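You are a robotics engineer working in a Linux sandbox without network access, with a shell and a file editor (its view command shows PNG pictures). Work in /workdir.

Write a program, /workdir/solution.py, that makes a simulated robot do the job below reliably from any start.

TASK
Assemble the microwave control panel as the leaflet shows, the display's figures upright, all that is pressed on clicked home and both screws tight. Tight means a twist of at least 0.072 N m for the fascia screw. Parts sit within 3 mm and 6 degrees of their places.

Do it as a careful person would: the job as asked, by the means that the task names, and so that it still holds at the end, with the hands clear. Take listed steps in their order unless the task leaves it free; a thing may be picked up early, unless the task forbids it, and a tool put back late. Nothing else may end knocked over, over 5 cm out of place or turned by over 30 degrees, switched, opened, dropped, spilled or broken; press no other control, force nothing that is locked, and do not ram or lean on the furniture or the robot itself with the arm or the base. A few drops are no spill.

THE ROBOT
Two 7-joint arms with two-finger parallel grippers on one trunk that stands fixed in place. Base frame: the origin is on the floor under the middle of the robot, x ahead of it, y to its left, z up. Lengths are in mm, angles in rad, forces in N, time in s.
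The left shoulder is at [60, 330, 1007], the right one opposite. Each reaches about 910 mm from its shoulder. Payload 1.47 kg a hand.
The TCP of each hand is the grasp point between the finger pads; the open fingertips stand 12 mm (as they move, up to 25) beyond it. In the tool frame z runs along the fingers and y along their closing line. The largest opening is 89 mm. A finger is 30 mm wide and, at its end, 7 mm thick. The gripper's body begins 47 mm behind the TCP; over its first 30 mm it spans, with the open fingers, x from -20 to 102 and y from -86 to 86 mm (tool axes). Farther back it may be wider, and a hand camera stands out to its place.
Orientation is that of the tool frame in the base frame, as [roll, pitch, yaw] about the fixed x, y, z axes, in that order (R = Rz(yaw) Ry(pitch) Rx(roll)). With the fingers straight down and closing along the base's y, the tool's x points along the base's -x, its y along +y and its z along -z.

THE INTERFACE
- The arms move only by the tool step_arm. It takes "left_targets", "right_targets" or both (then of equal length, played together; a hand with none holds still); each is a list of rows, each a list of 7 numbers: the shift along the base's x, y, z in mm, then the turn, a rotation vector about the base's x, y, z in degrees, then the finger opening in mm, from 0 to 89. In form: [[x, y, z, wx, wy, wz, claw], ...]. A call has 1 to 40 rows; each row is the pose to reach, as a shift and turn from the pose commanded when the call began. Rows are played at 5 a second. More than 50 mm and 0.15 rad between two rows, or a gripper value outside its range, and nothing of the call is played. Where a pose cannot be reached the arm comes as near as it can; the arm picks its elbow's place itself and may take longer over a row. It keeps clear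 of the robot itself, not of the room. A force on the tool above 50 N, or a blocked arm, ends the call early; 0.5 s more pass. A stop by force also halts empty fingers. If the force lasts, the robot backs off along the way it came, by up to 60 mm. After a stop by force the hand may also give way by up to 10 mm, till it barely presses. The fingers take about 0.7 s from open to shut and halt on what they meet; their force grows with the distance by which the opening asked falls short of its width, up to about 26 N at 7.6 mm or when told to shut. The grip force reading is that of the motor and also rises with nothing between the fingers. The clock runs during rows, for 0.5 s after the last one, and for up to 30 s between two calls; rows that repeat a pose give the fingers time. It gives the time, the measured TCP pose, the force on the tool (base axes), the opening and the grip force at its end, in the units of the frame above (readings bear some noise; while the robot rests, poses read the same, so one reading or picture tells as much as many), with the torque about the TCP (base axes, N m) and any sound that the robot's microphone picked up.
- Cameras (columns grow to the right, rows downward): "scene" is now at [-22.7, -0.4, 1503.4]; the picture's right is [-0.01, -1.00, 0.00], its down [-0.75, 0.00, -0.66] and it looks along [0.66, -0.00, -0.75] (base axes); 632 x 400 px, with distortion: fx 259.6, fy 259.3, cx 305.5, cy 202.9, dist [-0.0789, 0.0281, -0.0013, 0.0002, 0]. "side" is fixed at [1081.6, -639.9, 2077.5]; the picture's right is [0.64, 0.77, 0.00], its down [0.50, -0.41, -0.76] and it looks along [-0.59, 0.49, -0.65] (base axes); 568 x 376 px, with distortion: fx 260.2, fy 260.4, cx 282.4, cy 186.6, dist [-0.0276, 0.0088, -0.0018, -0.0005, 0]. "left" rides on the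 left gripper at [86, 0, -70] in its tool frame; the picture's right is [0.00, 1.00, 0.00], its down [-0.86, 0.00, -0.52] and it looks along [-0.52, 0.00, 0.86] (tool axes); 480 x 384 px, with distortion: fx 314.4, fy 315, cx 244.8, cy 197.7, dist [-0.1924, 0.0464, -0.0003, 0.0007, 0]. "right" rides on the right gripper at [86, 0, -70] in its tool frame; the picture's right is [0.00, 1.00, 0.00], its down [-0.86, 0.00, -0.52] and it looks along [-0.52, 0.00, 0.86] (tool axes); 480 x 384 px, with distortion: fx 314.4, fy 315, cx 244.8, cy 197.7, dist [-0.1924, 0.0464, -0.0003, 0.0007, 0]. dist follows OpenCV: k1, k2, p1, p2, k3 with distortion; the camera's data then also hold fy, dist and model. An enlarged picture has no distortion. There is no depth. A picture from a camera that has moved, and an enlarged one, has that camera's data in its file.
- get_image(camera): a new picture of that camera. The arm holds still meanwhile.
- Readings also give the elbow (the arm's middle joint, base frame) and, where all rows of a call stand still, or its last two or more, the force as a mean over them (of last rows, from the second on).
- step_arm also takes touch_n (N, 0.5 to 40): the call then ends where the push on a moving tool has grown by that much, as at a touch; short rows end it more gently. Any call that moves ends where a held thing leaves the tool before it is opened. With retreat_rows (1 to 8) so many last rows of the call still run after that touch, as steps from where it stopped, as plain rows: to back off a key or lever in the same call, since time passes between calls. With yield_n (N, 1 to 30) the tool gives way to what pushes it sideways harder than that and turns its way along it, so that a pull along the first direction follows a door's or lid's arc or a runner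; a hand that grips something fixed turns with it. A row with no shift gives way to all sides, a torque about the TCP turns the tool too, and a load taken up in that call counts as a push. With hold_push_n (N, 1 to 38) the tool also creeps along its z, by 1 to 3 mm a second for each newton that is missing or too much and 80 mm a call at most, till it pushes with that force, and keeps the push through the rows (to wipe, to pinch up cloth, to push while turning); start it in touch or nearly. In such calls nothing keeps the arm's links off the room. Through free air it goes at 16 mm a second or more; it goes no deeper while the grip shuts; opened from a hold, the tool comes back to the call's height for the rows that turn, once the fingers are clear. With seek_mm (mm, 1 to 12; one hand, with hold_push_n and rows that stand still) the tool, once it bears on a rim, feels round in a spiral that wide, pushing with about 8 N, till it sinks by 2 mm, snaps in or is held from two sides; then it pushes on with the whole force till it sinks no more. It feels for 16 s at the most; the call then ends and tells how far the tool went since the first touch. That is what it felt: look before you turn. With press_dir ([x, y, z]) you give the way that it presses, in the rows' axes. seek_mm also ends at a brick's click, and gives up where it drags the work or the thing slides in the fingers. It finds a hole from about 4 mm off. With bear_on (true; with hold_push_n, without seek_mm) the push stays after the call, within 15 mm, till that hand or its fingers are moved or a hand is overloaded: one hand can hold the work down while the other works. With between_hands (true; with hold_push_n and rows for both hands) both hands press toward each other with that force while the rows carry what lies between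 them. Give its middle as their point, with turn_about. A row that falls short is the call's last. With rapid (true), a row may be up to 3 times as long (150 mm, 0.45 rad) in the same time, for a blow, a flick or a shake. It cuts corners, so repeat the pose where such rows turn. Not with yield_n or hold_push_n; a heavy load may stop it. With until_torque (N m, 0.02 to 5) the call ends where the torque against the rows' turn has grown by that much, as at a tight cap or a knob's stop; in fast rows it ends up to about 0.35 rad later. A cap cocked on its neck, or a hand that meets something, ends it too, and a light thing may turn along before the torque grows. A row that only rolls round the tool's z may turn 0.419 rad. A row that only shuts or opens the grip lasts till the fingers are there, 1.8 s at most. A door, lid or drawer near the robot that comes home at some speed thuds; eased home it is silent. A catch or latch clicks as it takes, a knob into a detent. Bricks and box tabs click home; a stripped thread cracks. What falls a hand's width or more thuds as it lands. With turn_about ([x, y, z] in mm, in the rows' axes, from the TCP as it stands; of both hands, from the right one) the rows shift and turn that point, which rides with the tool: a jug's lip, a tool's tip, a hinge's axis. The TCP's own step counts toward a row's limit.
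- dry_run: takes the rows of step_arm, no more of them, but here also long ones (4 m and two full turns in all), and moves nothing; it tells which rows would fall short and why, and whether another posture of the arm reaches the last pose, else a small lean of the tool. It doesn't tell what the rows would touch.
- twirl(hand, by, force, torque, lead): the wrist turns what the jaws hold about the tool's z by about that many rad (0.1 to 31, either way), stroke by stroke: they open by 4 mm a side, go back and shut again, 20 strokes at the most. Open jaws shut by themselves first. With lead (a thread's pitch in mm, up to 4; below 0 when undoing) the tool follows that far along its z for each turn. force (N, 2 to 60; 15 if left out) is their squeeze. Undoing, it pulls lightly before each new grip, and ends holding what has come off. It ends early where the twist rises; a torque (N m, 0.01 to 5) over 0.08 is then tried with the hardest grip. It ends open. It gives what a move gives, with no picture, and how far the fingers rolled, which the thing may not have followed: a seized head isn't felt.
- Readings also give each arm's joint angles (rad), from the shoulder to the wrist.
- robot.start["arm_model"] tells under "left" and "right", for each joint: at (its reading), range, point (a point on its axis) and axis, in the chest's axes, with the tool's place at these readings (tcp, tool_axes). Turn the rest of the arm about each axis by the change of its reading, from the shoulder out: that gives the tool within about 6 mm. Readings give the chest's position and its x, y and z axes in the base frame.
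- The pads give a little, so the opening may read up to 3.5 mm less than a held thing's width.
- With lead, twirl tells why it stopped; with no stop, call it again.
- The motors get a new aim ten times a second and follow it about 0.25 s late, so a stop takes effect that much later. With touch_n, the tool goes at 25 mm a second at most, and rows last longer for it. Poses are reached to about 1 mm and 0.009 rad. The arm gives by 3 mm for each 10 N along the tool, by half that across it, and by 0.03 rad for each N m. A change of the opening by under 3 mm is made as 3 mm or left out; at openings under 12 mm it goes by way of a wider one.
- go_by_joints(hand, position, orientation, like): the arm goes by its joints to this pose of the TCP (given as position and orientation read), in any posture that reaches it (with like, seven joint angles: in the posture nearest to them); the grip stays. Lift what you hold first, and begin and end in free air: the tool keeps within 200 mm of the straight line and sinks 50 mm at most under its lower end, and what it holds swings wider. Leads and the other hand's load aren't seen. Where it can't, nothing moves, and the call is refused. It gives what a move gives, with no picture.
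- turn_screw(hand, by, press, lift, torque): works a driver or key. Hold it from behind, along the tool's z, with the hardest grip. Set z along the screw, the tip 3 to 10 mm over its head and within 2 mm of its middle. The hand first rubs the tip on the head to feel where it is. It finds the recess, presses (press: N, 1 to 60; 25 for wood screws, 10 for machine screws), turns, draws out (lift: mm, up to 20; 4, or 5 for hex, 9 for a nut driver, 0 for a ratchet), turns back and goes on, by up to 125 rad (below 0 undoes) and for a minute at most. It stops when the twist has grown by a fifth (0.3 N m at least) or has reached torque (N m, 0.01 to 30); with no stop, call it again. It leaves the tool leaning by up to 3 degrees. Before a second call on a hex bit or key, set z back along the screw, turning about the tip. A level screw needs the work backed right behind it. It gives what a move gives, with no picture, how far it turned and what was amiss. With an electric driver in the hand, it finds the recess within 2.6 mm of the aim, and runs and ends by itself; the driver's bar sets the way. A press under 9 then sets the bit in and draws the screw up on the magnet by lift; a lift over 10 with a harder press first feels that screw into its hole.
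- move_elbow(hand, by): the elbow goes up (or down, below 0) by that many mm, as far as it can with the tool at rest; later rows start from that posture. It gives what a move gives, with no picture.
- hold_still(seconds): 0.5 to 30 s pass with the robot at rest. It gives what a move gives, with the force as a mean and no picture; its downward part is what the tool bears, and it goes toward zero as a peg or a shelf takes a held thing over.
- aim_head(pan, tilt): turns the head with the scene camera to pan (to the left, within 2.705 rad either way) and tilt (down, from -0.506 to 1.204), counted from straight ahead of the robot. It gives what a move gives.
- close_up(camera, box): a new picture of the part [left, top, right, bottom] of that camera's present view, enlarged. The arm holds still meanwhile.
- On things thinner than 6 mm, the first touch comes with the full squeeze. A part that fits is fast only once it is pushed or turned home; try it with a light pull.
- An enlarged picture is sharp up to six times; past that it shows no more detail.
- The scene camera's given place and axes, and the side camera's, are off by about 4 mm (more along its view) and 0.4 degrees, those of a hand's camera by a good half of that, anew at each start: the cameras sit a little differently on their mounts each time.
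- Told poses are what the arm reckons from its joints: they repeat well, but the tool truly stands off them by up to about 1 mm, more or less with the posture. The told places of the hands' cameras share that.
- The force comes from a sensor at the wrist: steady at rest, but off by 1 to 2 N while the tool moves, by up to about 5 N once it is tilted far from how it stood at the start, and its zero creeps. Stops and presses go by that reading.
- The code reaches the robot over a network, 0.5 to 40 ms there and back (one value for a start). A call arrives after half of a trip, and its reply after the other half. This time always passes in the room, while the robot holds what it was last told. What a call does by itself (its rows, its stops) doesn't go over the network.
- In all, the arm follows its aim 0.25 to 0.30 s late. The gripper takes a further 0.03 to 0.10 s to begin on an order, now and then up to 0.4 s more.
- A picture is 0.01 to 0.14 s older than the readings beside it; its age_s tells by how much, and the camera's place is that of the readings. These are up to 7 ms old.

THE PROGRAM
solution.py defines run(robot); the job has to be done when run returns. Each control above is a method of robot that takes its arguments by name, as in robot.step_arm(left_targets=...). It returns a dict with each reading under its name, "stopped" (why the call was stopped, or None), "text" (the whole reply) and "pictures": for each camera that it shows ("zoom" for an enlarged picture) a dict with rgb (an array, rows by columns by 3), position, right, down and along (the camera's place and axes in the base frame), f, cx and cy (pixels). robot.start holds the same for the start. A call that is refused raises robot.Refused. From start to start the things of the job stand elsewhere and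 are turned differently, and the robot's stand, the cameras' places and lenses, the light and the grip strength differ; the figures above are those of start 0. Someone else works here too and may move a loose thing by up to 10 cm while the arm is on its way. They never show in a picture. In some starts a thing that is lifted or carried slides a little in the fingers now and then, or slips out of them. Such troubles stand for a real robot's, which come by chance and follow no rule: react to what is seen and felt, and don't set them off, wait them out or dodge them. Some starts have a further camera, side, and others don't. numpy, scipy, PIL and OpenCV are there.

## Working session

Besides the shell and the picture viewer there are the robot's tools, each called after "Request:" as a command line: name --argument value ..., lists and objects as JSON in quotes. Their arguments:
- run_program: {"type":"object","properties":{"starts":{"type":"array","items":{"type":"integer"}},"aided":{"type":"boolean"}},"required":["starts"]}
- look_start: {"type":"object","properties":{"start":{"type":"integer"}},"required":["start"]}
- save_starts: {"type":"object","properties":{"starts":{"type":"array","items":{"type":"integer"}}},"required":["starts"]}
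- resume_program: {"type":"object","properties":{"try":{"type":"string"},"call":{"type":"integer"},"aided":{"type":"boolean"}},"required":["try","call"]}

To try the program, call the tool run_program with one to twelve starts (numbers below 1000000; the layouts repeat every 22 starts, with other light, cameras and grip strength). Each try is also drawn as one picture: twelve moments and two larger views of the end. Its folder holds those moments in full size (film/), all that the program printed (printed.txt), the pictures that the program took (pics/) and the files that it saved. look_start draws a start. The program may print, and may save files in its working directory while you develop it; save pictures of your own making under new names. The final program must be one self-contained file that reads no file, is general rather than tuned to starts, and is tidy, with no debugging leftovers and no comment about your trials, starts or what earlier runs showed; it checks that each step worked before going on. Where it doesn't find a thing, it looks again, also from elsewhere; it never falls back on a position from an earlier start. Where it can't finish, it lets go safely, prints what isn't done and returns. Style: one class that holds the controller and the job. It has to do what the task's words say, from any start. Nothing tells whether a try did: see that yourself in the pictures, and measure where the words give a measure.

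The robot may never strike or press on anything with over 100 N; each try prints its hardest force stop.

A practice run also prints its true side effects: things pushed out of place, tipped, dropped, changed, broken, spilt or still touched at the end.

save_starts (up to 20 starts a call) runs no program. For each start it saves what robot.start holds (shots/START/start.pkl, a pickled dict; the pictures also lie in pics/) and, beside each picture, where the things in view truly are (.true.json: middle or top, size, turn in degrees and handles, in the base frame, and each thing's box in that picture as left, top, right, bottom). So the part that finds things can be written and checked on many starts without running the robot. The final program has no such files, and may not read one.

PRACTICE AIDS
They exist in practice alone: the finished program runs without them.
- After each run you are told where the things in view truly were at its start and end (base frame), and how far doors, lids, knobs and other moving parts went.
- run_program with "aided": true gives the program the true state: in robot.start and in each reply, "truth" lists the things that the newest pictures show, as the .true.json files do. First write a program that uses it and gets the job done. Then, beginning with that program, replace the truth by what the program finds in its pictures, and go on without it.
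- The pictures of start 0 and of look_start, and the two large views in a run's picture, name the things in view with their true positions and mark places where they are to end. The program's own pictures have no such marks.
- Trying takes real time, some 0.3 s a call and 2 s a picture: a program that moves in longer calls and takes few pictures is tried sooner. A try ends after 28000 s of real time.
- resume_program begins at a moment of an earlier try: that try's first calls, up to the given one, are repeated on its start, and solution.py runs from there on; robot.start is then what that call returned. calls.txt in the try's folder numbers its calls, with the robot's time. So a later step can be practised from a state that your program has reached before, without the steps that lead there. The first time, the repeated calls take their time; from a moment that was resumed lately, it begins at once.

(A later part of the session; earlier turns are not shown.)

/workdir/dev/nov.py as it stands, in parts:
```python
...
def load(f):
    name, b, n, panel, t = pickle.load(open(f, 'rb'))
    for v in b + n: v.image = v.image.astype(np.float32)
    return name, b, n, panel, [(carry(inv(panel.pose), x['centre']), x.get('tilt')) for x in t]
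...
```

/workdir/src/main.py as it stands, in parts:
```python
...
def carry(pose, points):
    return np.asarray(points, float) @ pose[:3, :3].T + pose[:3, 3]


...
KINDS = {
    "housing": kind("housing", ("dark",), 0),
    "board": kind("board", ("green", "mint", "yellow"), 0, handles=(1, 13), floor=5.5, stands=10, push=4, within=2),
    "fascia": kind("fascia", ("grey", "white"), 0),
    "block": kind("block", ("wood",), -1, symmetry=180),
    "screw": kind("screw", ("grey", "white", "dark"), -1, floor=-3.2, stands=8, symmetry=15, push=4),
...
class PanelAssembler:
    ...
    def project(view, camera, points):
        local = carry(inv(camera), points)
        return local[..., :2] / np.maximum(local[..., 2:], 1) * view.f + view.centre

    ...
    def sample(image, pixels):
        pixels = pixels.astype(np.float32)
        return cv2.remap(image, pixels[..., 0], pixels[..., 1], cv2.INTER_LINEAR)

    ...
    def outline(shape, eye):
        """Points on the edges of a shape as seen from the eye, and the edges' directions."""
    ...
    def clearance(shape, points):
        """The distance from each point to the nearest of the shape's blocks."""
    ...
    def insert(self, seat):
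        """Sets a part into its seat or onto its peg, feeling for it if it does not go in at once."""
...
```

```bash
cd /workdir && sed -n 925,1364p src/main.py
```

```text
        """The best hand, and its pose in the panel's frame, for pressing on the part that was added last."""
        top, others, ways = shift(*seat) @ shift(z=shape[-1][5]), self.panel.shape[:-len(shape)], []
        for hand, turn, tilt in product(SIDE, range(0, 360, 30), range(0, 46, 5)):
            pose = top @ spin(z=turn) @ spin(x=tilt) @ FINGERS_DOWN @ shift(13 * bool(tilt), 0, -self.fingertips(0))
            tool = self.panel.pose @ pose
            if self.reachable(hand, tool):
                gap = self.clearance(others, carry(pose, self.finger_points(0, 0))).min()
                detour = norm(change(self.aim[hand], tool)[:3]) / 1000 + abs(self.twist(hand, tool)) / 60
                ways.append((0.15 * tilt + max(0, 6 - gap) ** 2 + detour, hand, pose))
        if not ways:
            raise RuntimeError("no hand reaches the part")
        return min(ways, key=lambda way: way[0])[1:]

    # Handling a part with one hand

    def pick(self, part, plan):
        hand = plan.hand
        self.park(OTHER[hand])
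        self.grip(hand, plan.span + 10)
        hover, height = shift(z=45) @ part.pose @ plan.turn @ plan.grip, part.pose[2, 3]
        part.pose = self.locate(hand, part.shape + part.support, part.pose, hover, [(0, 0, 12)],
                                22 + 0.7 * part.shape[0][2], part.slack) @ plan.turn
        goal = shift(z=max(0, height - 0.5 - part.pose[2, 3])) @ part.pose @ plan.grip
        above = shift(z=40) @ goal
        if part.name == "screw" and lie_of(part.pose) is not UPRIGHT:
            self.lower(hand, goal, 6)
        elif self.play({hand: self.way(self.aim[hand], above, 10) + self.way(above, goal, 5)}, touch_n=4):
            raise RuntimeError(f"the fingers met something over the {part.name}")
        self.take(hand, part, plan, 2.5)
        self.measure_held(hand, carried=False)
        self.rise(hand, 45)

    def take(self, hand, part, plan, tolerance):
        """Shuts the fingers, which have to halt within a tolerance of the planned width."""
        if abs(self.grip(hand, 0) - plan.span) > tolerance:
            self.grip(hand, plan.span + 10)
            raise RuntimeError(f"the fingers did not get the {part.name}")
        part.in_hand, part.span = inv(self.pose(hand)) @ part.pose, self.state[hand + "_opening"]
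        part.in_hand[1, 3] = inv(plan.grip)[1, 3]
        self.held[hand] = part

    def measure_held(self, hand, carried):
        """Measures how the part sits in the fingers: shutting shifts it along their pads, and while
        it is carried it may slide down."""
        part = self.held[hand]
        _, _, size, _, _, height = part.shape[0]
        view = self.look(hand, carry(self.pose(hand) @ part.in_hand, (0, 0, height / 2)), 14 + 0.8 * size)
        view.blockers.pop()
        pads = inv(part.in_hand) @ shift(z=18)
        pivot = shift(*pads[:3, 3]) @ spin(z=np.degrees(np.arctan2(-pads[0, 1], pads[1, 1])))
        slack = (0.4, 0.3, 3, 0.3, 2, 0.5) if carried else (2, 0.3, 0.5, 0.3, 2, 0.5)
        guesses = [view.tool @ part.in_hand @ shift(z=-slide) for slide in range(0, 9 if carried else 1, 2)]
        pose, quality = best(self.fit(part.shape, guess, [view], slack, pivot=pivot) for guess in guesses)
        if quality < 0.3:
            raise RuntimeError(f"the {part.name} does not sit right in the fingers")
        part.in_hand = inv(view.tool) @ pose

    def release(self, hand):
        self.grip(hand, self.held.pop(hand).span + 6)
        self.rise(hand, 36)

    def lower(self, hand, goal, start=14):
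        """Lets the hand down onto the goal till it bears, which it must not do above the start height."""
        over, near = shift(z=self.aim[hand][2, 3] - goal[2, 3]) @ goal, shift(z=start) @ goal
        if self.play({hand: self.way(self.aim[hand], over, 10) + self.way(over, near, 5)}, touch_n=4):
            raise RuntimeError(f"the {hand} hand met something on its way down")
        self.glide(hand, shift(z=-5) @ goal, 1.5, touch_n=3)

    def set_down(self, hand, place):
        goal = place @ inv(self.held[hand].in_hand)
        self.travel(hand, goal)
        self.glide(hand, shift(z=45) @ goal, 15)
        self.lower(hand, goal)
        self.release(hand)

    @staticmethod
    def free_place(part, y):
        """A pose on the near side of the table with room around it."""
        cost = norm((MAP - (540, y)) * (3, 0.5), axis=2) - 10 * np.minimum(part.room, 32 + min(30, part.shape[0][2]))
        return shift(*MAP[np.unravel_index(cost.argmin(), cost.shape)], TABLE) @ spin(z=-90)

    def tip(self, part):
        """Takes a fallen part from above and sets it down with the hand leaning far over, onto its next side."""
        plan = self.plan_from_above(part, 180, (4,))
        self.pick(part, plan)
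        place = self.free_place(part, 150 * SIDE[plan.hand])
        self.set_down(plan.hand, place @ self.leaning(70, 4, plan.span) @ part.in_hand)

    def dislodge(self, part):
        """Takes a part that is hemmed in or lies aslant, as deep as the fingers get, and lays it in a free place."""
        plan = self.plan_from_above(part, 90, (-15, -10, 0, 10, 15))
        hand, tool = plan.hand, part.pose @ plan.grip
        self.travel(hand, tool)
        self.grip(hand, plan.span + 10)
        self.glide(hand, shift(z=45) @ tool)
        self.glide(hand, tool, 1.5, touch_n=3)
        self.rise(hand, 0.7)
        self.take(hand, part, plan, 10)
        self.rise(hand, 45)
        self.set_down(hand, self.free_place(part, 150 * SIDE[hand]) @ plan.lean @ inv(plan.grip))

    def retrieve(self, screw, hand):
        """Takes a lying screw by its head with the hand nearly level, which needs it at the table's near edge and
        pointing away. If it is not, lays it there, turned as far toward that as the wrist allows."""
        span, place = 2 * screw.shape[0][2], self.free_place(screw, 150 * SIDE[hand])
        fingers, ways = FINGERS_DOWN @ shift(z=-self.fingertips(span)), []
        level = shift(0, 11, 10.8) @ fingers

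        def askew(pose):
            return abs(SIDE[hand] * self.twist(hand, pose @ level) - 32)

        if (abs(screw.pose - place @ FALLEN_SCREW)[:2, 3] < (25, 120)).all() and askew(screw.pose) < 22:
            return self.pick(screw, SimpleNamespace(hand=hand, grip=level, span=span, turn=UPRIGHT))
        goals = [place @ spin(z=yaw) @ FALLEN_SCREW for yaw in range(0, 360, 15)]
        leans = ((0, 0), (10, 0), (-10, 0), (0, 10), (0, -10))
        for helper, lean, turn, offset in product(SIDE, leans, EITHER_WAY, (0, -8, 8)):
            grip = inv(FALLEN_SCREW) @ shift(y=offset) @ spin(*lean) @ turn @ fingers
            if self.reachable(helper, screw.pose @ grip):
                cost = abs(offset) / 8 + 5 * norm(lean) + self.crowding(screw, screw.pose @ grip, span)
                ways += [(cost + askew(goal), helper, grip, goal)
                         for goal in goals if self.reachable(helper, goal @ grip)]
        if not ways:
            raise RuntimeError("no hand reaches the fallen screw")
        _, helper, grip, goal = min(ways, key=lambda way: way[0])
        self.pick(screw, SimpleNamespace(hand=helper, grip=grip, span=span, turn=UPRIGHT))
        self.set_down(helper, goal)

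    def fetch(self, name, seat):
        """Picks a part up so that it can be fitted. If need be it is first freed, stood up or brought nearer."""
        if name != "board" and seat not in self.before:
            self.before[seat] = self.watch(carry(self.panel.pose, (0, 0, 25)))
        elif name != "board" and self.may_have_fallen(name) and self.find_on_panel(part := new_part(name), self.before[seat]):
            self.dislodge(part)
        elif KINDS[name]["socket"] and self.failures in (2, 4):
            self.dislodge(self.find(new_part(name), FAINT))
        for _ in range(6):
            part = self.find_screw() if name == "screw" else self.find(new_part(name))
            if lie_of(part.pose) is ON_RIM:
                self.retrieve(part, "left" if seat[0] < 0 else "right")
            elif lie_of(part.pose) is not UPRIGHT:
                self.tip(part)
            elif plan := self.plan(part, self.panel.pose @ shift(*seat)):
                self.pick(part, plan)
            elif not part.stands and (plan := self.plan(part, self.free_place(part, 0))):
                self.pick(part, plan)
                self.set_down(plan.hand, self.free_place(part, 0))
            else:
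                break
            if self.held:
                return
        raise RuntimeError(f"no hand can bring the {name} to its seat")

    def sight(self, hand, hover, *spots):
        """Measures the panel around some spots on it, on the way to a pose in the panel's frame."""
        self.panel.pose = self.locate(hand, self.panel.shape, self.panel.pose, self.panel.pose @ hover, spots, 50)

    def confirm(self, hand, seat):
        """Makes sure that the panel has not been moved since it was measured."""
        view = self.look(hand, carry(self.panel.pose, seat), 100)
        if self.fit(self.panel.shape, self.panel.pose, [view], NUDGE)[1] < 0.25:
            raise RuntimeError("the panel is no longer under the hand")

    # Handling the fascia between both hands

    def approach_end(self, hand, fascia):
        """Measures an end of the fascia and of its seat, and brings the shut hand down beside the former."""
        side, seat = SIDE[hand], shift(*FASCIA_SEAT)
        for roll, lean in sorted(product(range(8, 47, 2), (20, 28, 36)), key=lambda pair: pair[0] + 2 * pair[1]):
            grip = (shift(-179 * side, 0, 13) @ spin(x=roll) @ spin(y=-lean * side) @ FINGERS_DOWN
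                    @ shift(0, -7 * side, -self.fingertips(0)))
            if all(self.stretch(hand, shift(z=height) @ pose @ grip) < REACH - 12
                   for pose in (fascia.pose, self.panel.pose @ seat) for height in (0, 65)):
                break
        else:
            raise RuntimeError("the fascia is out of reach")
        spot = (-140 * side, 0, 25)
        self.grip(hand, 0)
        self.sight(hand, shift(z=55) @ seat @ grip, spot)
        rest = self.locate(hand, fascia.shape, fascia.pose, shift(z=50) @ fascia.pose @ grip, [spot], 50)
        if self.glide(hand, rest @ grip, 5, touch_n=4):
            raise RuntimeError("a hand met something beside the fascia")
        return SimpleNamespace(grip=grip, spot=spot, rest=rest, seat=self.panel.pose @ seat, free=self.force(hand))

    def haul(self, ends, place, height, step=15):
        """Moves the fascia to a height over its "rest" or its "seat", each hand by its own reckoning."""
        spans = {hand: (self.aim[hand] @ inv(end.grip), shift(z=height) @ getattr(end, place))
                 for hand, end in ends.items()}
        count = max(len(self.way(*span, step)) for span in spans.values())
        if self.play({hand: [pose @ ends[hand].grip for pose in self.way(*span, step, count)]
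                      for hand, span in spans.items()}):
            raise RuntimeError("the hands stopped with the fascia")

    def squeeze(self, ends):
        """The force with which the hands press on the fascia's ends."""
        return np.mean([-SIDE[hand] * (self.force(hand) - end.free) @ (self.aim[hand] @ inv(end.grip))[:3, 0]
                        for hand, end in ends.items()])

    def close_in(self, ends, distance):
        paths = {}
        for hand, end in ends.items():
            grip = shift(distance * SIDE[hand]) @ end.grip
            paths[hand], end.grip = self.way(self.aim[hand], self.aim[hand] @ inv(end.grip) @ grip, 50, 3), grip
        self.play(paths)

    def sink(self, ends, place, start):
        """Lets the fascia down from a height till it bears. Returns the height of its higher end."""
        self.haul(ends, place, start, 6)
        free, level = sum(self.force(hand)[2] for hand in ends), {hand: self.pose(hand)[2, 3] for hand in ends}
        for height in range(start - 4, -10, -4):
            self.haul(ends, place, height)
            if sum(self.force(hand)[2] for hand in ends) - free > 10:
                break
        return start + max(self.pose(hand)[2, 3] - level[hand] for hand in ends)

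    def align_fascia(self, ends, fascia):
        """Measures both ends of the carried fascia, and of the housing under them."""
        for hand, end in ends.items():
            pose = self.aim[hand] @ inv(end.grip)
            view = self.look(hand, carry(pose, end.spot), 62)
            pose, quality = self.match(fascia.shape, pose, [view], 6, 1, (3, 3, 0.4, 0.5, 0.2, 0.5))
            if quality < 0.4:
                raise RuntimeError("the fascia does not sit right between the hands")
            end.grip = inv(pose) @ self.aim[hand]
            view.blockers.append((fascia.shape, pose))
            under = end.seat @ inv(shift(*FASCIA_SEAT))
            under, quality = self.match(self.panel.shape, under, [view], 4, 0, (2, 2, 0, 0, 0, 0.1))
            if quality < 0.25:
                raise RuntimeError("the housing is not where it was seen")
            end.seat = under @ shift(*FASCIA_SEAT)

    # The steps

    def add(self, name, seat):
        self.filled.add(seat)
        self.panel.shape = self.panel.shape + placed(KINDS[name]["shape"], *seat)
        if name in ("board", "fascia"):
            self.panel.colours += KINDS[name]["colours"]

    def remove(self, name, seat):
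        """Notes that the part that was added last has fallen off again."""
        self.filled.remove(seat)
        self.panel.shape = self.panel.shape[:-len(KINDS[name]["shape"])]
        self.fallen.add(name)

    def survey(self):
        self.find(self.panel)
        for hand in ("right", "left"):
            self.calibrate(hand)

    def insert(self, seat):
        """Sets a part into its seat or onto its peg, feeling for it if it does not go in at once."""
        name = self.names[seat]
        if not self.held:
            self.fetch(name, seat)
        (hand, part), = self.held.items()
        if name == "board":
            hover = shift(z=125) @ inv(part.in_hand)
            more_upright = np.r_[0, 0, 0, 30 * np.cross(hover[:3, 2], DOWN)]
            self.sight(hand, moved(hover, more_upright), *SCREW_SEATS.values())
        else:
            self.sight(hand, shift(*seat[:2], max(64, seat[2] + 25)) @ inv(part.in_hand), seat)
        self.measure_held(hand, carried=True)
        goal, self.clicked = self.panel.pose @ shift(*seat) @ inv(part.in_hand), False
        self.lower(hand, goal)
        if name != "board":
            self.confirm(hand, seat)
        stuck = False
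        for _ in range(4):
            if stuck:
                self.play({hand: [self.aim[hand]] * 2}, hold_push_n=5, seek_mm=3, press_dir=DOWN)
            before = self.pose(hand)[2, 3]
            self.push(hand, part.push)
            after, aside = self.pose(hand)[2, 3], norm(change(goal, self.pose(hand))[:2])
            if self.clicked or aside < 8 and -6 < after - goal[2, 3] < part.within:
                break
            stuck = before - after < 2
        else:
            raise RuntimeError(f"the {name} does not go into its seat")
        self.release(hand)
        self.add(name, seat)

    def click_on(self, seat):
        """Sets a part on and, unless it clicks at once, presses it home with shut fingers."""
        if seat not in self.filled:
            self.insert(seat)
        if self.clicked:
            return
        name = self.names[seat]
        hand, pose = self.plan_press(KINDS[name]["shape"], seat)
        self.park(OTHER[hand])
        self.grip(hand, 0)
        self.sight(hand, shift(z=35) @ pose, seat)
        self.lower(hand, self.panel.pose @ pose, 7)
        if change(self.panel.pose @ pose, self.pose(hand))[2] < -3.7:
            self.confirm(hand, seat)
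            self.remove(name, seat)
            raise RuntimeError(f"the {name} is not on its seat")
        self.press(hand)
        self.rise(hand, 20)
        if not self.clicked:
            raise RuntimeError(f"the {name} did not click")

    def fit_fascia(self):
        """Takes the fascia by its ends between both shut hands and lowers it over the housing."""
        fascia = self.find(new_part("fascia"))
        self.park("right")
        ends = {hand: self.approach_end(hand, fascia) for hand in SIDE}
        closed = 0
        while self.squeeze(ends) < 14 and closed < 36:
            self.close_in(ends, 3)
            closed += 3
        for hand, end in ends.items():
            end.grip = inv(end.rest) @ self.aim[hand]
        try:
            if self.squeeze(ends) < 14:
                raise RuntimeError("the hands did not get the fascia")
            self.haul(ends, "rest", 68)
            for _ in range(TRIES):
                self.haul(ends, "seat", 54)
                self.align_fascia(ends, fascia)
                if abs(self.sink(ends, "seat", 32)) < 3:
                    return self.add("fascia", FASCIA_SEAT)
            raise RuntimeError("the fascia does not go over the housing")
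        except RuntimeError:
            self.haul(ends, "seat", 56)
            self.haul(ends, "rest", 68)
            self.sink(ends, "rest", 8)
            raise
        finally:
            self.close_in(ends, -closed)
            for hand in ends:
                self.rise(hand, 50)

    def tighten(self, hand):
        """Runs a screw down between the fingers, then turns it tight under the pressed fingertips."""
        spot = (SCREW_SEATS[hand][0], 0, FASCIA_TOP)
        face = shift(*spot) @ FINGERS_DOWN @ shift(z=-self.fingertips(16))
        self.park(OTHER[hand])
        self.grip(hand, 16)
        self.sight(hand, shift(z=40) @ face, spot)
        self.lower(hand, self.panel.pose @ face, 6)
        centre = self.aim[hand] @ spin(z=self.twist(hand, self.aim[hand]))
        for _ in range(2 * SCREW_TURNS):
            self.roll(hand, centre, -90)
            got = abs(self.grip(hand, 0) - 2 * SHAPES["screw"][0][2]) < 2.5
            self.roll(hand, centre, 90)
            self.grip(hand, 16)
            if not got:
                raise RuntimeError("the fingers did not get the screw's head")
        self.roll(hand, centre, -60)
        self.rise(hand, 12)
        self.grip(hand, 0)
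        above, resisted = self.aim[hand], []
        for torque in (TIGHT, TIGHT) + (1.5 * TIGHT,) * 3:
            self.glide(hand, shift(z=-14) @ above, 1.5, touch_n=3)
            path = [self.aim[hand] @ spin(z=max(0, angle)) for angle in range(-7, 31)]
            resisted.append(self.play({hand: path}, hold_push_n=37, press_dir=self.downward(hand), until_torque=torque))
            self.ease(hand)
            self.rise(hand, 10)
            self.glide(hand, above)
        self.rise(hand, 20)
        if not any(resisted):
            raise RuntimeError("the screw does not get tight")

    def read_legend(self):
        """Learns which button belongs where from the coloured bars on the fascia. As the bars look alike in
        outline, the whole panel is measured first."""
        spot = (STEMS[2], 11.1, FASCIA_TOP)
        focus = carry(self.find(self.panel).pose, spot)
        self.travel("right", self.facing("right", focus, 260, LOOKING_DOWN))
        self.grip("right", 89)
        view = self.look("right", focus, 62)
        pose, quality = self.match(self.panel.shape, self.panel.pose, [view])
        if quality < 0.4:
            raise RuntimeError("the panel is not where it was seen")
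        bars = carry(pose, [[(u + along, *spot[1:]) for along in range(-5, 6)] for u in STEMS])
        tones = np.log(self.sample(view.image, self.project(view, view.camera, bars)).mean(1) + 4) @ TONE
        hues = np.array([next(entry[2:] for entry in PALETTE if entry[0] == colour) for colour in BUTTONS])
        for seat, index in zip(BUTTON_SEATS, linear_sum_assignment(tones[:, 1:] @ hues.T, maximize=True)[1]):
            self.names[seat] = BUTTONS[index] + " button"

    def steps(self):
        """The leaflet's steps in their order, as (what, action, its arguments)."""
        yield "find the housing", self.survey
        yield "lay the board in", self.insert, BOARD_SEAT
        for seat, name in BOARD_PARTS.items():
            yield f"click a {name} on", self.click_on, seat
        yield "fit the fascia", self.fit_fascia
        for side, seat in SCREW_SEATS.items():
            yield f"set the {side} screw in", self.insert, seat
        for side in SCREW_SEATS:
            yield f"tighten the {side} screw", self.tighten, side
        yield "read the buttons' colours", self.read_legend
        for number, seat in enumerate(BUTTON_SEATS, 1):
            yield f"click button {number} on", self.click_on, seat
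        for number, seat in enumerate(KNOB_SEATS, 1):
            yield f"click knob {number} on", self.click_on, seat

    def lift_hands(self):
        """Takes the hands up, and notes whether a part has slipped out of them."""
        for hand in SIDE:
            self.glide(hand, self.overhead(hand, self.aim[hand]), 15)
            if hand in self.held and self.state[hand + "_opening"] < 2:
                self.fallen.add(self.held.pop(hand).name)

    def put_back(self):
        for hand, part in list(self.held.items()):
            self.set_down(hand, part.pose)

    def attempt(self, what, action, *arguments):
        """Tries a step several times, with the panel found anew. Returns whether it worked."""
        self.failures = 0
        while self.failures < TRIES:
            try:
                if self.failures:
                    self.lift_hands()
                    if self.failures % 2 == 0 or any(lie_of(part.pose) is not UPRIGHT for part in self.held.values()):
                        self.put_back()
                    self.find(self.panel)
                action(*arguments)
                return True
            except self.troubles as error:
                self.failures += 1
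                print(f"Try {self.failures} to {what} failed: {error}.")
        return False

    def run(self):
        steps = list(self.steps())
        while steps and self.attempt(*steps[0]):
            steps.pop(0)
        for action in (self.lift_hands, self.put_back, lambda: self.park("left"), lambda: self.park("right")):
            try:
                action()
            except self.troubles as error:
                print(f"While leaving: {error}.")
        print("Not done: " + ", ".join(step[0] for step in steps) + "." if steps else "The panel is assembled.")


def run(robot):
    PanelAssembler(robot).run()
```

```bash
cd /workdir && cat dev/nov.py dev/nov2.py; cat dev/debug.py; cat dev/pc.py; python3 dev/pc.py 104_start198:800:870
```

```text
import sys, glob, pickle, numpy as np, cv2
sys.path.insert(0, '/workdir/src')
from main import *
def load(f):
    name, b, n, panel, t = pickle.load(open(f, 'rb'))
    for v in b + n: v.image = v.image.astype(np.float32)
    return name, b, n, panel, [(carry(inv(panel.pose), x['centre']), x.get('tilt')) for x in t]
if __name__ == '__main__':
    rows = []
    for f in sys.argv[1:]:
        name, b, n, panel, t = load(f); row = []
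        for v0, v1 in zip(b, n):
            d = np.log(v1.image + 12) - np.log(v0.image + 12); d = norm(d - np.median(d, (0, 1)), axis=2)
            row += [v1.image[110:275, :, ::-1], np.dstack([d * 400] * 3)[110:275]]
        im = np.clip(np.hstack(row), 0, 255).astype(np.uint8); cv2.putText(im, f[9:] + name, (5, 15), 0, 0.5, (0, 255, 255), 1); rows.append(im)
    cv2.imwrite('/tmp/m.png', np.vstack(rows))
import sys; sys.path.insert(0, '/workdir/dev')
from nov import *
from multiprocessing import Pool
P = PanelAssembler
SEATS = np.array([(-70, 0, 29), (103, 12, 25), (30, 11, 27), (68, 11, 27), (-126, 0, 52), (126, 0, 52)])
def novelty(b, n, cells, size):
    old, new = (np.log(cv2.GaussianBlur(v.image, (0, 0), BL) + 20) for v in (b, n))
    new -= np.median(new - old, (0, 1))
    k = np.ones((K, K))
    d = norm(new - np.clip(new, cv2.erode(old, k), cv2.dilate(old, k)), axis=2)
    ch = np.clip(d / SC - OFF, 0, 1)
    for v in (b, n):
        shape, tool = v.blockers[0]
        for blk in shape:
            px = P.project(v, inv(tool) @ v.camera, P.outline([blk], (inv(tool) @ v.camera)[:3, 3])[0])
            m = np.zeros(ch.shape, np.uint8); cv2.fillConvexPoly(m, cv2.convexHull(np.int32(px)), 1); ch[cv2.dilate(m, np.ones((13, 13))) > 0] = 0
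    return P.sample(cv2.GaussianBlur(ch, (0, 0), SG * size), P.project(n, n.camera, cells).reshape(37, -1, 2)).ravel()
def one(f):
    name, b, n, panel, t = load(f); sh = KINDS[name]['shape'][0]; size = min(sh[2], sh[3] or 99)
    cells = carry(panel.pose, OVER_PANEL)
    s = np.sqrt(np.prod([novelty(*p, cells, size) for p in zip(b, n)], 0))
    i = np.argsort(-s)[:8000]; s = s[i] * (P.clearance(panel.shape, OVER_PANEL[i]) > min(5, size / 2)); c = OVER_PANEL[i][s.argmax()]
    on = [(p, tl) for p, tl in t if abs(p[0]) < 178 and abs(p[1]) < 38 and p[2] > 14 and P.clearance(panel.shape, p[None])[0] > -3]
    on = min(on, key=lambda x: norm(x[0] - c)) if on else None
    return f[9:], name, s.max(), c, on
BL, K, SC, OFF, SG = [float(x) for x in sys.argv[1:6]]; K = int(K)
if __name__ == '__main__':
    res = Pool(4).map(one, sorted(glob.glob('runs/105_*/nov*.pkl')))
    neg = sorted([r for r in res if not r[4]], key=lambda r: -r[2]); print('neg', len(neg), [(r[0], r[1][:6], round(r[2], 2), r[3].tolist()) for r in neg[:6]])
    last = None
    for r in res:
        if r[4] and (last is None or norm(last - r[4][0]) > 2 or len(sys.argv) > 7):
            last = r[4][0]
            if len(sys.argv) > 6: print(r[0], r[1], f'{r[2]:.2f}', np.round(r[4][0]), r[4][1], 'err', np.round(r[3] - r[4][0], 1))
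    pos = [r for r in res if r[4]]; e = np.array([r[3] - r[4][0] for r in pos]); print('pos', len(pos), 'low', sorted(round(r[2], 2) for r in pos)[:12], 'xy err pct', np.percentile(norm(e[:, :2], axis=1), (50, 75, 90)).round(1), 'z', np.percentile(e[:, 2], (10, 50, 90)).round(1))


import pickle, traceback, time as _time
np.set_printoptions(precision=2, suppress=True, linewidth=200)
def _f(v): return '[' + ' '.join(f'{x:.1f}' for x in np.ravel(v)) + ']'
def _p(T): return f'{_f(T[:3, 3])}@{np.degrees(np.arctan2(T[1, 0], T[0, 0])):.1f}'
class Dev(PanelAssembler):
    def __init__(s, robot):
        s.file = open('log.txt', 'w'); s.n = 0; s.calls = CALLS0; s.depth = 0; s.truth = []; s.t0 = _time.time()
        super().__init__(robot)
    def log(s, *a): print(f"{s.calls:4d} {s.state['t']:6.1f}", *a, file=s.file, flush=True)
    def call(s, control, **k):
        r = super().call(control, **k)
        s.calls += 1
        if r.get('truth'): s.truth = r['truth']
        if k.get('hold_push_n', 0) > 5: s.log('      hold', k['hold_push_n'], _f(s.force('left' if 'left_targets' in k else 'right')))
        if k.get('until_torque'):
            h = 'left' if 'left_targets' in k else 'right'
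            if 'hold_push_n' in k or r.get('stopped'): s.look(h, carry(s.pose(h), (0, 0, 25)), 14)
            s.log('      turn', k['until_torque'], bool(r.get('stopped')), _f(s.force(h)), _near(s, 'screw', s.pose(h))[18:], r.get('stopped'))
        if r.get('heard'): s.log('      HEARD', r['heard'])
        if r.get('stopped') and 'changed by as much' not in r['stopped'] and not k.get('until_torque'): s.log('      STOP', control, r['stopped'][:200])
        if control == 'twirl': h = k['hand']; s.look(h, carry(s.pose(h), (0, 0, 25)), 14); s.log('      twirl', round(k['by'], 1), k.get('lead'), r.get('fingers rolled'), r.get('strokes'), bool(r.get('stopped')), _f(s.force(h)), _near(s, 'screw', s.pose(h))[18:])
        return r
    def overlay(s, view, shape, pose):
        cam, P, N, g, c = s.edges(view, shape, pose, 0.7); im = np.clip(view.image[:, :, ::-1] * 1.3, 0, 255).astype(np.uint8).copy()
        for q, gi, ci in zip(s.project(view, cam, P), g, c): cv2.circle(im, tuple((q * 16).astype(int)), 16, (0, 255, 0) if abs(gi) < .35 and ci > .5 else (0, 0, 255) if ci > .5 else (255, 128, 0), -1, cv2.LINE_AA, 4)
        return im
    def fit(s, shape, pose, views, *a, **k):
        if traceback.extract_stack()[-2].name == 'match': return super().fit(shape, pose, views, *a, **k)
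        if 'pivot' in k and len(views) == 1 and a and a[0][3]:
            r = super().fit(shape, pose, views, *a, **k); s.fits = getattr(s, 'fits', []) + [(r[1], len(getattr(s, 'fits', [])), r[0], shape, pose, views)]; return r
        return s.match(shape, pose, views, *a, fn=PanelAssembler.fit, **k)
    def match(s, shape, pose, views, *a, fn=PanelAssembler.match, **k):
        p, q = fn(s, shape, pose, views, *a, **k); s.n += 1
        who = [f.name for f in traceback.extract_stack() if f.name[0] != '<' and f.name not in ('fit', 'match', 'best')][-1]
        s.log(f'    m{s.n:03d} {who} q={q:.2f}', _p(p), 'd', _f(change(pose, p)))
        cv2.imwrite(f'm{s.n:03d}.jpg', np.hstack([s.overlay(v, shape, p) for v in views[:3]]))
        if KEEP: pickle.dump((shape, pose, [SimpleNamespace(**{**vars(v), 'image': v.image.astype(np.float16)}) for v in views], a, k, s.truth), open(f'm{s.n:03d}.pkl', 'wb'))
        return p, q
    def checkpoint(s, tag):
        pickle.dump({k: v for k, v in vars(s).items() if k not in ('robot', 'file', 'state') and not callable(v)} | {'model': s.robot.start['arm_model']}, open(f'cp{s.calls}.pkl', 'wb')); s.log('CHECKPOINT', tag)
def _wrap(name, show):
    def f(s, *a, **k):
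        try: r = getattr(PanelAssembler, name)(s, *a, **k)
        except Exception as e:
            if name == 'measure_held': _fits(s)
            s.log('  FAIL', name, repr(e)[:200]); raise
        t = show(s, r, *a)
        if t is not None: s.log(' ', name, t)
        return r
    if hasattr(PanelAssembler, name): setattr(Dev, name, f)
def _tilt(T): return np.degrees(np.arccos(np.clip(-T[2, 2], -1, 1)))
def _truth(s, name):
    key = {'board': 'circuit board', 'block': 'block'}.get(name, name.split()[-1])
    return [t for t in s.truth if key in t['name']]
def _near(s, name, T):
    ts = _truth(s, name)
    if not ts: return ''
    t = min(ts, key=lambda t: norm(np.array(t['centre'][:2]) - T[:2, 3]))
    return f"TRUE {t['name']} {_f(t['centre'])}@{t['yaw']} tilt {t.get('tilt')} z {t.get('foot_top_z')}"
def _fits(s):
    fits, s.fits = s.fits, []; q, i, p, shape, _, views = max(fits, key=lambda f: (f[0], -f[1])); s.n += 1
    s.log(f'    m{s.n:03d} measure_held q={q:.2f}', _p(p), 'd', _f(change(fits[0][4], p)), [round(f[0], 2) for f in fits])
    cv2.imwrite(f'm{s.n:03d}.jpg', s.overlay(views[0], shape, p))
def _held(s, r, h, *a):
    _fits(s)
    p = s.held[h]; T = s.pose(h) @ p.in_hand
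    return f'{_p(T)} tilt {np.degrees(np.arccos(min(1, T[2, 2]))):.1f} {_near(s, p.name, T)}'
_wrap('calibrate', lambda s, r, h: f'{h} {s.lens[h] * [1, 1, 1, 1, 1, 1, 100]} {_p(s.panel.pose)}')
_wrap('find', lambda s, r, *a: f'{r.name} {_p(r.pose)} {_near(s, r.name, r.pose)}')
_wrap('retrieve', lambda s, r, *a: 'done')
_wrap('inspect_screw', lambda s, r, h, p, g: f'q {r[1]:.2f} {_p(r[0] @ shift(z=8.4))} {_near(s, p.name, r[0])}')
_wrap('tip', lambda s, r, p: 'done')
_wrap('inspect_small', lambda s, r, h, p, g: f'{p.name} lie {[i for i, l in enumerate(LIES) if l is lie_of(r[0])][0]} q {r[1]:.2f} {_f(s.middle(p, r[0])[:3, 3])} {_near(s, p.name, r[0])}' if s.may_have_fallen(p.name) and r[1] > 0.4 else None)
_wrap('legibility', lambda s, r, *a: f'{r:.2f}')
_wrap('peg_brightness', lambda s, r, v, p: f'{r:.0f} {_p(p)}')
_wrap('read_legend', lambda s, r, *a: [s.names[x].split()[0] for x in BUTTON_SEATS])
_wrap('press', lambda s, r, h: f'0 err {_f(change(s.goal, s.pose(h)))}')
_wrap('measure_held', _held)
_wrap('plan', lambda s, r, part, goal, *a: f'{r.hand} tilt {_tilt(r.grip):.0f} grip {_p(r.grip)} twist {s.twist(r.hand, part.pose @ r.turn @ r.grip):.0f}/{s.twist(r.hand, goal @ r.grip):.0f}' if r else 'NONE')
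def _lower(s, r, h, goal, *a):
    s.goal = goal; return f'err {_f(change(goal, s.pose(h)))} F {_f(s.force(h))}'
_wrap('lower', _lower)
_wrap('plan_press', lambda s, r, *a: f'{r[0]} tilt {_tilt(r[1]):.0f} {_p(r[1])}')
_wrap('push', lambda s, r, h, f, *a: f'{f} err {_f(change(s.goal, s.pose(h)))} F {_f(s.force(h))}')
_wrap('grip', lambda s, r, h, o: f"{r} {s.state[h + '_grip_force']}" if o == 0 else None)
_wrap('close_in', lambda s, r, e, d: f'{d:.1f} -> {s.squeeze(e):.1f}')
_wrap('haul', lambda s, r, e, p, h, *a: f"{p} {h} sq {s.squeeze(e):.1f} L {_f(s.force('left'))} R {_f(s.force('right'))}")
_wrap('sink', lambda s, r, *a: r)
_wrap('approach_end', lambda s, r, h, f: f'{h} tilt {_tilt(r.grip):.0f} rest {_p(r.rest)} seat {_p(r.seat)}')
def _attempt(s, what, action, *a):
    s.step += 1
    if s.step <= s.skip: return True
    if s.step > STOP: raise SystemExit
    s.log('STEP', s.step, what); r = PanelAssembler.attempt(s, what, action, *a); s.checkpoint(f'real {_time.time() - s.t0:.0f}'); return r
Dev.attempt = _attempt; Dev.step = 0; Dev.skip = 0
def restore(robot, path):
    c = pickle.load(open('/workdir/runs/' + path + '.pkl', 'rb')); robot.start['pictures'] = c['optics']; robot.start.setdefault('arm_model', c.get('model'))
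    d = Dev(robot); vars(d).update(c); d.clicked = not c['loose'] if 'loose' in c else c['clicked']; d.t0 = _time.time(); d.skip = d.step; d.step = 0; return d
KEEP = False; CALLS0 = 0; STOP = 99; RESUME = None
def run(robot):
    try: (restore(robot, RESUME) if RESUME else Dev(robot)).run()
    except SystemExit: pass
    except RuntimeError as e: print('GAVE UP', e)
_pick = PanelAssembler.pick
def _pk(s, part, plan):
    if lie_of(part.pose) is not UPRIGHT: s.log('  pick fallen', plan.hand, plan.span, _p(part.pose @ plan.grip), f'tilt {_tilt(part.pose @ plan.grip):.0f} crowd {s.crowding(part, part.pose @ plan.grip, plan.span):.1f}')
    return _pick(s, part, plan)
_wrap('dislodge', lambda s, r, p: 'done')
_wrap('plan_from_above', lambda s, r, p, *a: f'{r.hand} {r.span:.0f} {_p(p.pose @ r.grip)} tilt {_tilt(p.pose @ r.grip):.0f} crowd {s.crowding(p, p.pose @ r.grip, r.span):.1f}')
_wrap('take', lambda s, r, h, p, plan, t: f'{p.span} err {_f(change(p.pose @ plan.grip, s.pose(h))[:3])}' if t > 3 else None)
_wrap('recognise', lambda s, r, p, g, v, f: f'{p.name} {len(v)} lie {[i for i, l in enumerate(LIES) if l is lie_of(r[0])][0]} q {r[1]:.2f} {_p(s.middle(p, r[0]))}' if f and r[1] > 0.4 else None)
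import glob,cv2,numpy as np,sys
def pics(run,lo,hi):
    calls=[int(l.split()[0]) for l in open(f'runs/{run}/calls.txt') if 'close_up' in l]
    fs=sorted(glob.glob(f'runs/{run}/pics/*_zoom.png'),key=lambda f:int(f.split('/')[-1].split('_')[0])); ims=[]
    for c,f in zip(calls,fs):
        if lo<=c<=hi:
            im=cv2.resize(cv2.imread(f),(300,240)); cv2.putText(im,f'{run[-2:]}:{c}',(5,20),0,0.6,(0,255,255),2); ims.append(im)
    return ims
if __name__=='__main__':
    ims=[]
    for a in sys.argv[1:]:
        r,lo,hi=a.split(':'); ims+=pics(r,int(lo),int(hi))
        while len(ims)%6: ims.append(0*ims[0])
    cv2.imwrite('/tmp/m.png',np.vstack([np.hstack(ims[i:i+6]) for i in range(0,len(ims),6)]))
```

View /tmp/m.png

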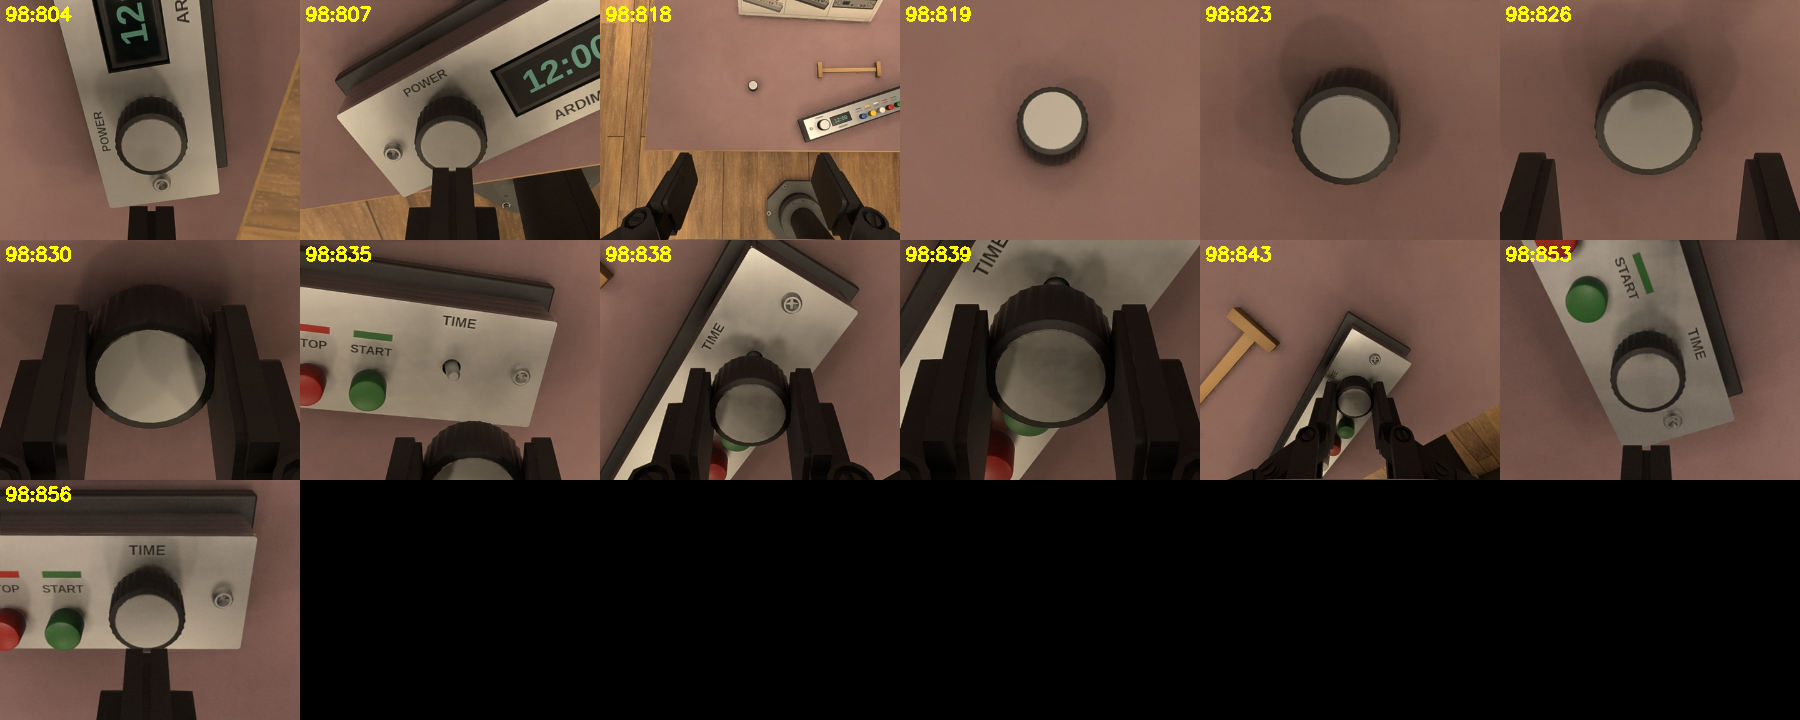

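```bash
cd /workdir && ls runs/104_start198 | head -30; ls runs/104_start198/film; ls runs | tail -30
```

```text
calls.txt
film
film.png
pics
printed.txt
solution.py
00_0s.png
01_53s.png
02_89s.png
03_140s.png
04_197s.png
05_305s.png
06_420s.png
07_608s.png
08_724s.png
09_904s.png
10_1060s.png
11_1301s.png
099_start64
099_start65
100_start64
101_start64
102_start64
103_start64
104_start198
104_start199
104_start200
104_start201
104_start202
104_start203
104_start204
104_start205
104_start206
104_start207
104_start208
104_start86
105_start0
105_start1
105_start11
105_start12
105_start13
105_start14
105_start15
105_start16
105_start17
105_start2
105_start3
105_start4
```

```bash
cd /workdir && cat > dev/nov3.py <<'EOF'
import sys; sys.path.insert(0, '/workdir/dev')
from nov import *
from multiprocessing import Pool
P = PanelAssembler
AROUND = np.mgrid[-190:191:2, -56:57:2, 4:64:2].T.reshape(30, -1, 3)
def novelty(b, n, cells, size):
    old, new = (np.log(cv2.GaussianBlur(v.image, (0, 0), BL) + 20) if BL else np.log(v.image + 20) for v in (b, n))
    new -= np.median(new - old, (0, 1))
    d = norm(new - np.clip(new, cv2.erode(old, None), cv2.dilate(old, None)), axis=2)
    ch = np.clip(d / SC - OFF, 0, 1)
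    for v in (b, n):
        shape, tool = v.blockers[0]
        for blk in shape:
            px = P.project(v, inv(tool) @ v.camera, P.outline([blk], (inv(tool) @ v.camera)[:3, 3])[0])
            m = np.zeros(ch.shape, np.uint8); cv2.fillConvexPoly(m, cv2.convexHull(np.int32(px)), 1); ch[cv2.dilate(m, np.ones((13, 13))) > 0] = 0
    return P.sample(cv2.GaussianBlur(ch, (0, 0), SG * size), P.project(n, n.camera, cells))
def one(f):
    name, b, n, panel, t = load(f); sh = KINDS[name]['shape'][0]; size = min(sh[2], sh[3] or 99)
    cells = carry(panel.pose, AROUND)
    s = np.sqrt(np.prod([novelty(*p, cells, size) for p in zip(b, n)], 0))
    c, s = AROUND[s > 0.1], s[s > 0.1]
    if len(s): s = s * (P.clearance(panel.shape, c) > min(5, size / 2))
    c, s = (c[s.argmax()], s.max()) if len(s) else (np.zeros(3), 0)
    on = [(p, tl) for p, tl in t if abs(p[0]) < 178 and abs(p[1]) < 38 and p[2] > 14 and P.clearance(panel.shape, p[None])[0] > -3]
    on = min(on, key=lambda x: norm(x[0] - c)) if on else None
    return f[9:], name, s, c, on, [np.round(p).tolist() for p, _ in t]
BL, SC, OFF, SG = [float(x) for x in sys.argv[1:5]]
if __name__ == '__main__':
    res = Pool(4).map(one, sorted(glob.glob(f'runs/{sys.argv[5]}_*/nov*.pkl')))
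    inside = lambda r: abs(r[3][1]) < 36 and abs(r[3][0]) < 176
    neg = sorted([r for r in res if not r[4] and inside(r)], key=lambda r: -r[2]); print('neg', len(neg))
    for r in neg[:8]: print('  ', r[0], r[1][:6], round(r[2], 2), r[3].tolist(), r[5])
    pos = [r for r in res if r[4]]
    for r in pos:
        if not inside(r) or r[2] < 0.5 or r[1] == 'screw' or norm((r[3] - r[4][0])[:2]) > 6: print('pos', r[0], r[1], f'{r[2]:.2f}', np.round(r[4][0]), r[4][1], 'err', np.round(r[3] - r[4][0], 1))
    e = np.array([r[3] - r[4][0] for r in pos]); print('pos', len(pos), 'xy err pct', np.percentile(norm(e[:, :2], axis=1), (50, 75, 90)).round(1), 'z', np.percentile(e[:, 2], (10, 50, 90)).round(1))
EOF
time python3 dev/nov3.py 0 0.15 0.3 0.6 105
```

```text
neg 25
   start3/nov0517.pkl blue b 0.18 [-138, -28, 46] [[44.0, -76.0, 6.0]]
   start12/nov0661.pkl relay 0.12 [126, -6, 62] [[-13.0, 115.0, 12.0], [30.0, 13.0, 27.0]]
   start11/nov0196.pkl displa 0.1 [124, -22, 62] [[-175.0, -100.0, 11.0]]
   start0/nov0412.pkl buzzer 0.1 [146, -16, 30] [[5.0, -83.0, 7.0]]
   start0/nov0572.pkl relay 0 [0.0, 0.0, 0.0] [[-173.0, 128.0, 8.0], [-11.0, 106.0, 7.0]]
   start0/nov0613.pkl relay 0 [0.0, 0.0, 0.0] [[49.0, 105.0, 7.0], [-10.0, 106.0, 7.0]]
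   start0/nov0945.pkl relay 0 [0.0, 0.0, 0.0] [[-92.0, -70.0, 7.0], [30.0, 11.0, 27.0]]
   start0/nov1017.pkl relay 0 [0.0, 0.0, 0.0] [[70.0, 93.0, 8.0], [30.0, 11.0, 27.0]]
pos start11/nov0658.pkl relay 0.99 [15.  4. 26.] 180 err [-205.1   -3.6    0. ]
pos start11/nov0854.pkl relay 0.92 [14.  3. 26.] 180 err [ 7.8 52.9 -8. ]
pos start11/nov0988.pkl relay 0.39 [15.  3. 26.] 180 err [ 29.3 -59.2 -10. ]
pos start13/nov0229.pkl screw 0.85 [-142.    4.   51.] 0 err [ 0.5  2.4 -7. ]
pos start14/nov0229.pkl screw 0.90 [-138.    9.   45.] 80 err [ 2.   1.1 -1. ]
pos start14/nov0946.pkl knob 0.40 [67. 14. 50.] 0 err [-7.3 -5.6 -2. ]
pos start17/nov0229.pkl screw 0.88 [-111.    9.   45.] 79 err [ 3.2 -3.1 -1. ]
pos start17/nov0518.pkl white button 0.42 [69.  0. 48.] 0 err [-3.3 -2.1 -2. ]
pos start17/nov0545.pkl white button 0.44 [70.  1. 48.] 0 err [-3.8 -2.6 -2. ]
pos start17/nov0571.pkl white button 0.44 [70.  1. 48.] 0 err [-3.8 -2.7 -2. ]
pos start17/nov0603.pkl white button 0.47 [70.  1. 48.] 0 err [-4.  -2.5 -2. ]
pos start17/nov0629.pkl white button 0.48 [70.  0. 48.] 0 err [-3.9 -2.4 -2. ]
pos start2/nov0229.pkl screw 0.83 [-144.    5.   51.] 0 err [-2.4  3.2 -7. ]
pos start2/nov0763.pkl knob 0.47 [-152.   20.   50.] 0 err [10.4 -4.3 -2. ]
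pos start2/nov0789.pkl knob 0.47 [-153.   20.   50.] 0 err [10.6 -4.2 -2. ]
pos start2/nov0815.pkl knob 0.47 [-152.   21.   50.] 0 err [10.3 -4.5 -2. ]
pos start2/nov0841.pkl knob 0.48 [-153.   20.   50.] 0 err [ 9.  -5.9 -2. ]
pos start2/nov0867.pkl knob 0.48 [-153.   21.   50.] 0 err [10.6 -4.7 -2. ]
pos start2/nov0928.pkl knob 0.56 [-72.  25.  50.] 0 err [-0.1  6.7 -2. ]
pos start2/nov0954.pkl knob 0.58 [-72.  25.  50.] 0 err [-0.2  6.8 -2. ]
pos start3/nov0229.pkl screw 0.71 [-142.    4.   51.] 0 err [-1.6  0.4  1. ]
pos start3/nov0376.pkl screw 0.88 [-144.    7.   45.] 80 err [-1.5 -2.9 -1. ]
pos start4/nov0229.pkl screw 0.80 [-51.  18.  45.] 80 err [ 5.1  2.2 -1. ]
pos 59 xy err pct [ 2.   4.6 11.3] z [-8. -2.  0.]
real	0m12.219s
user	0m20.023s
sys	0m2.912s
```

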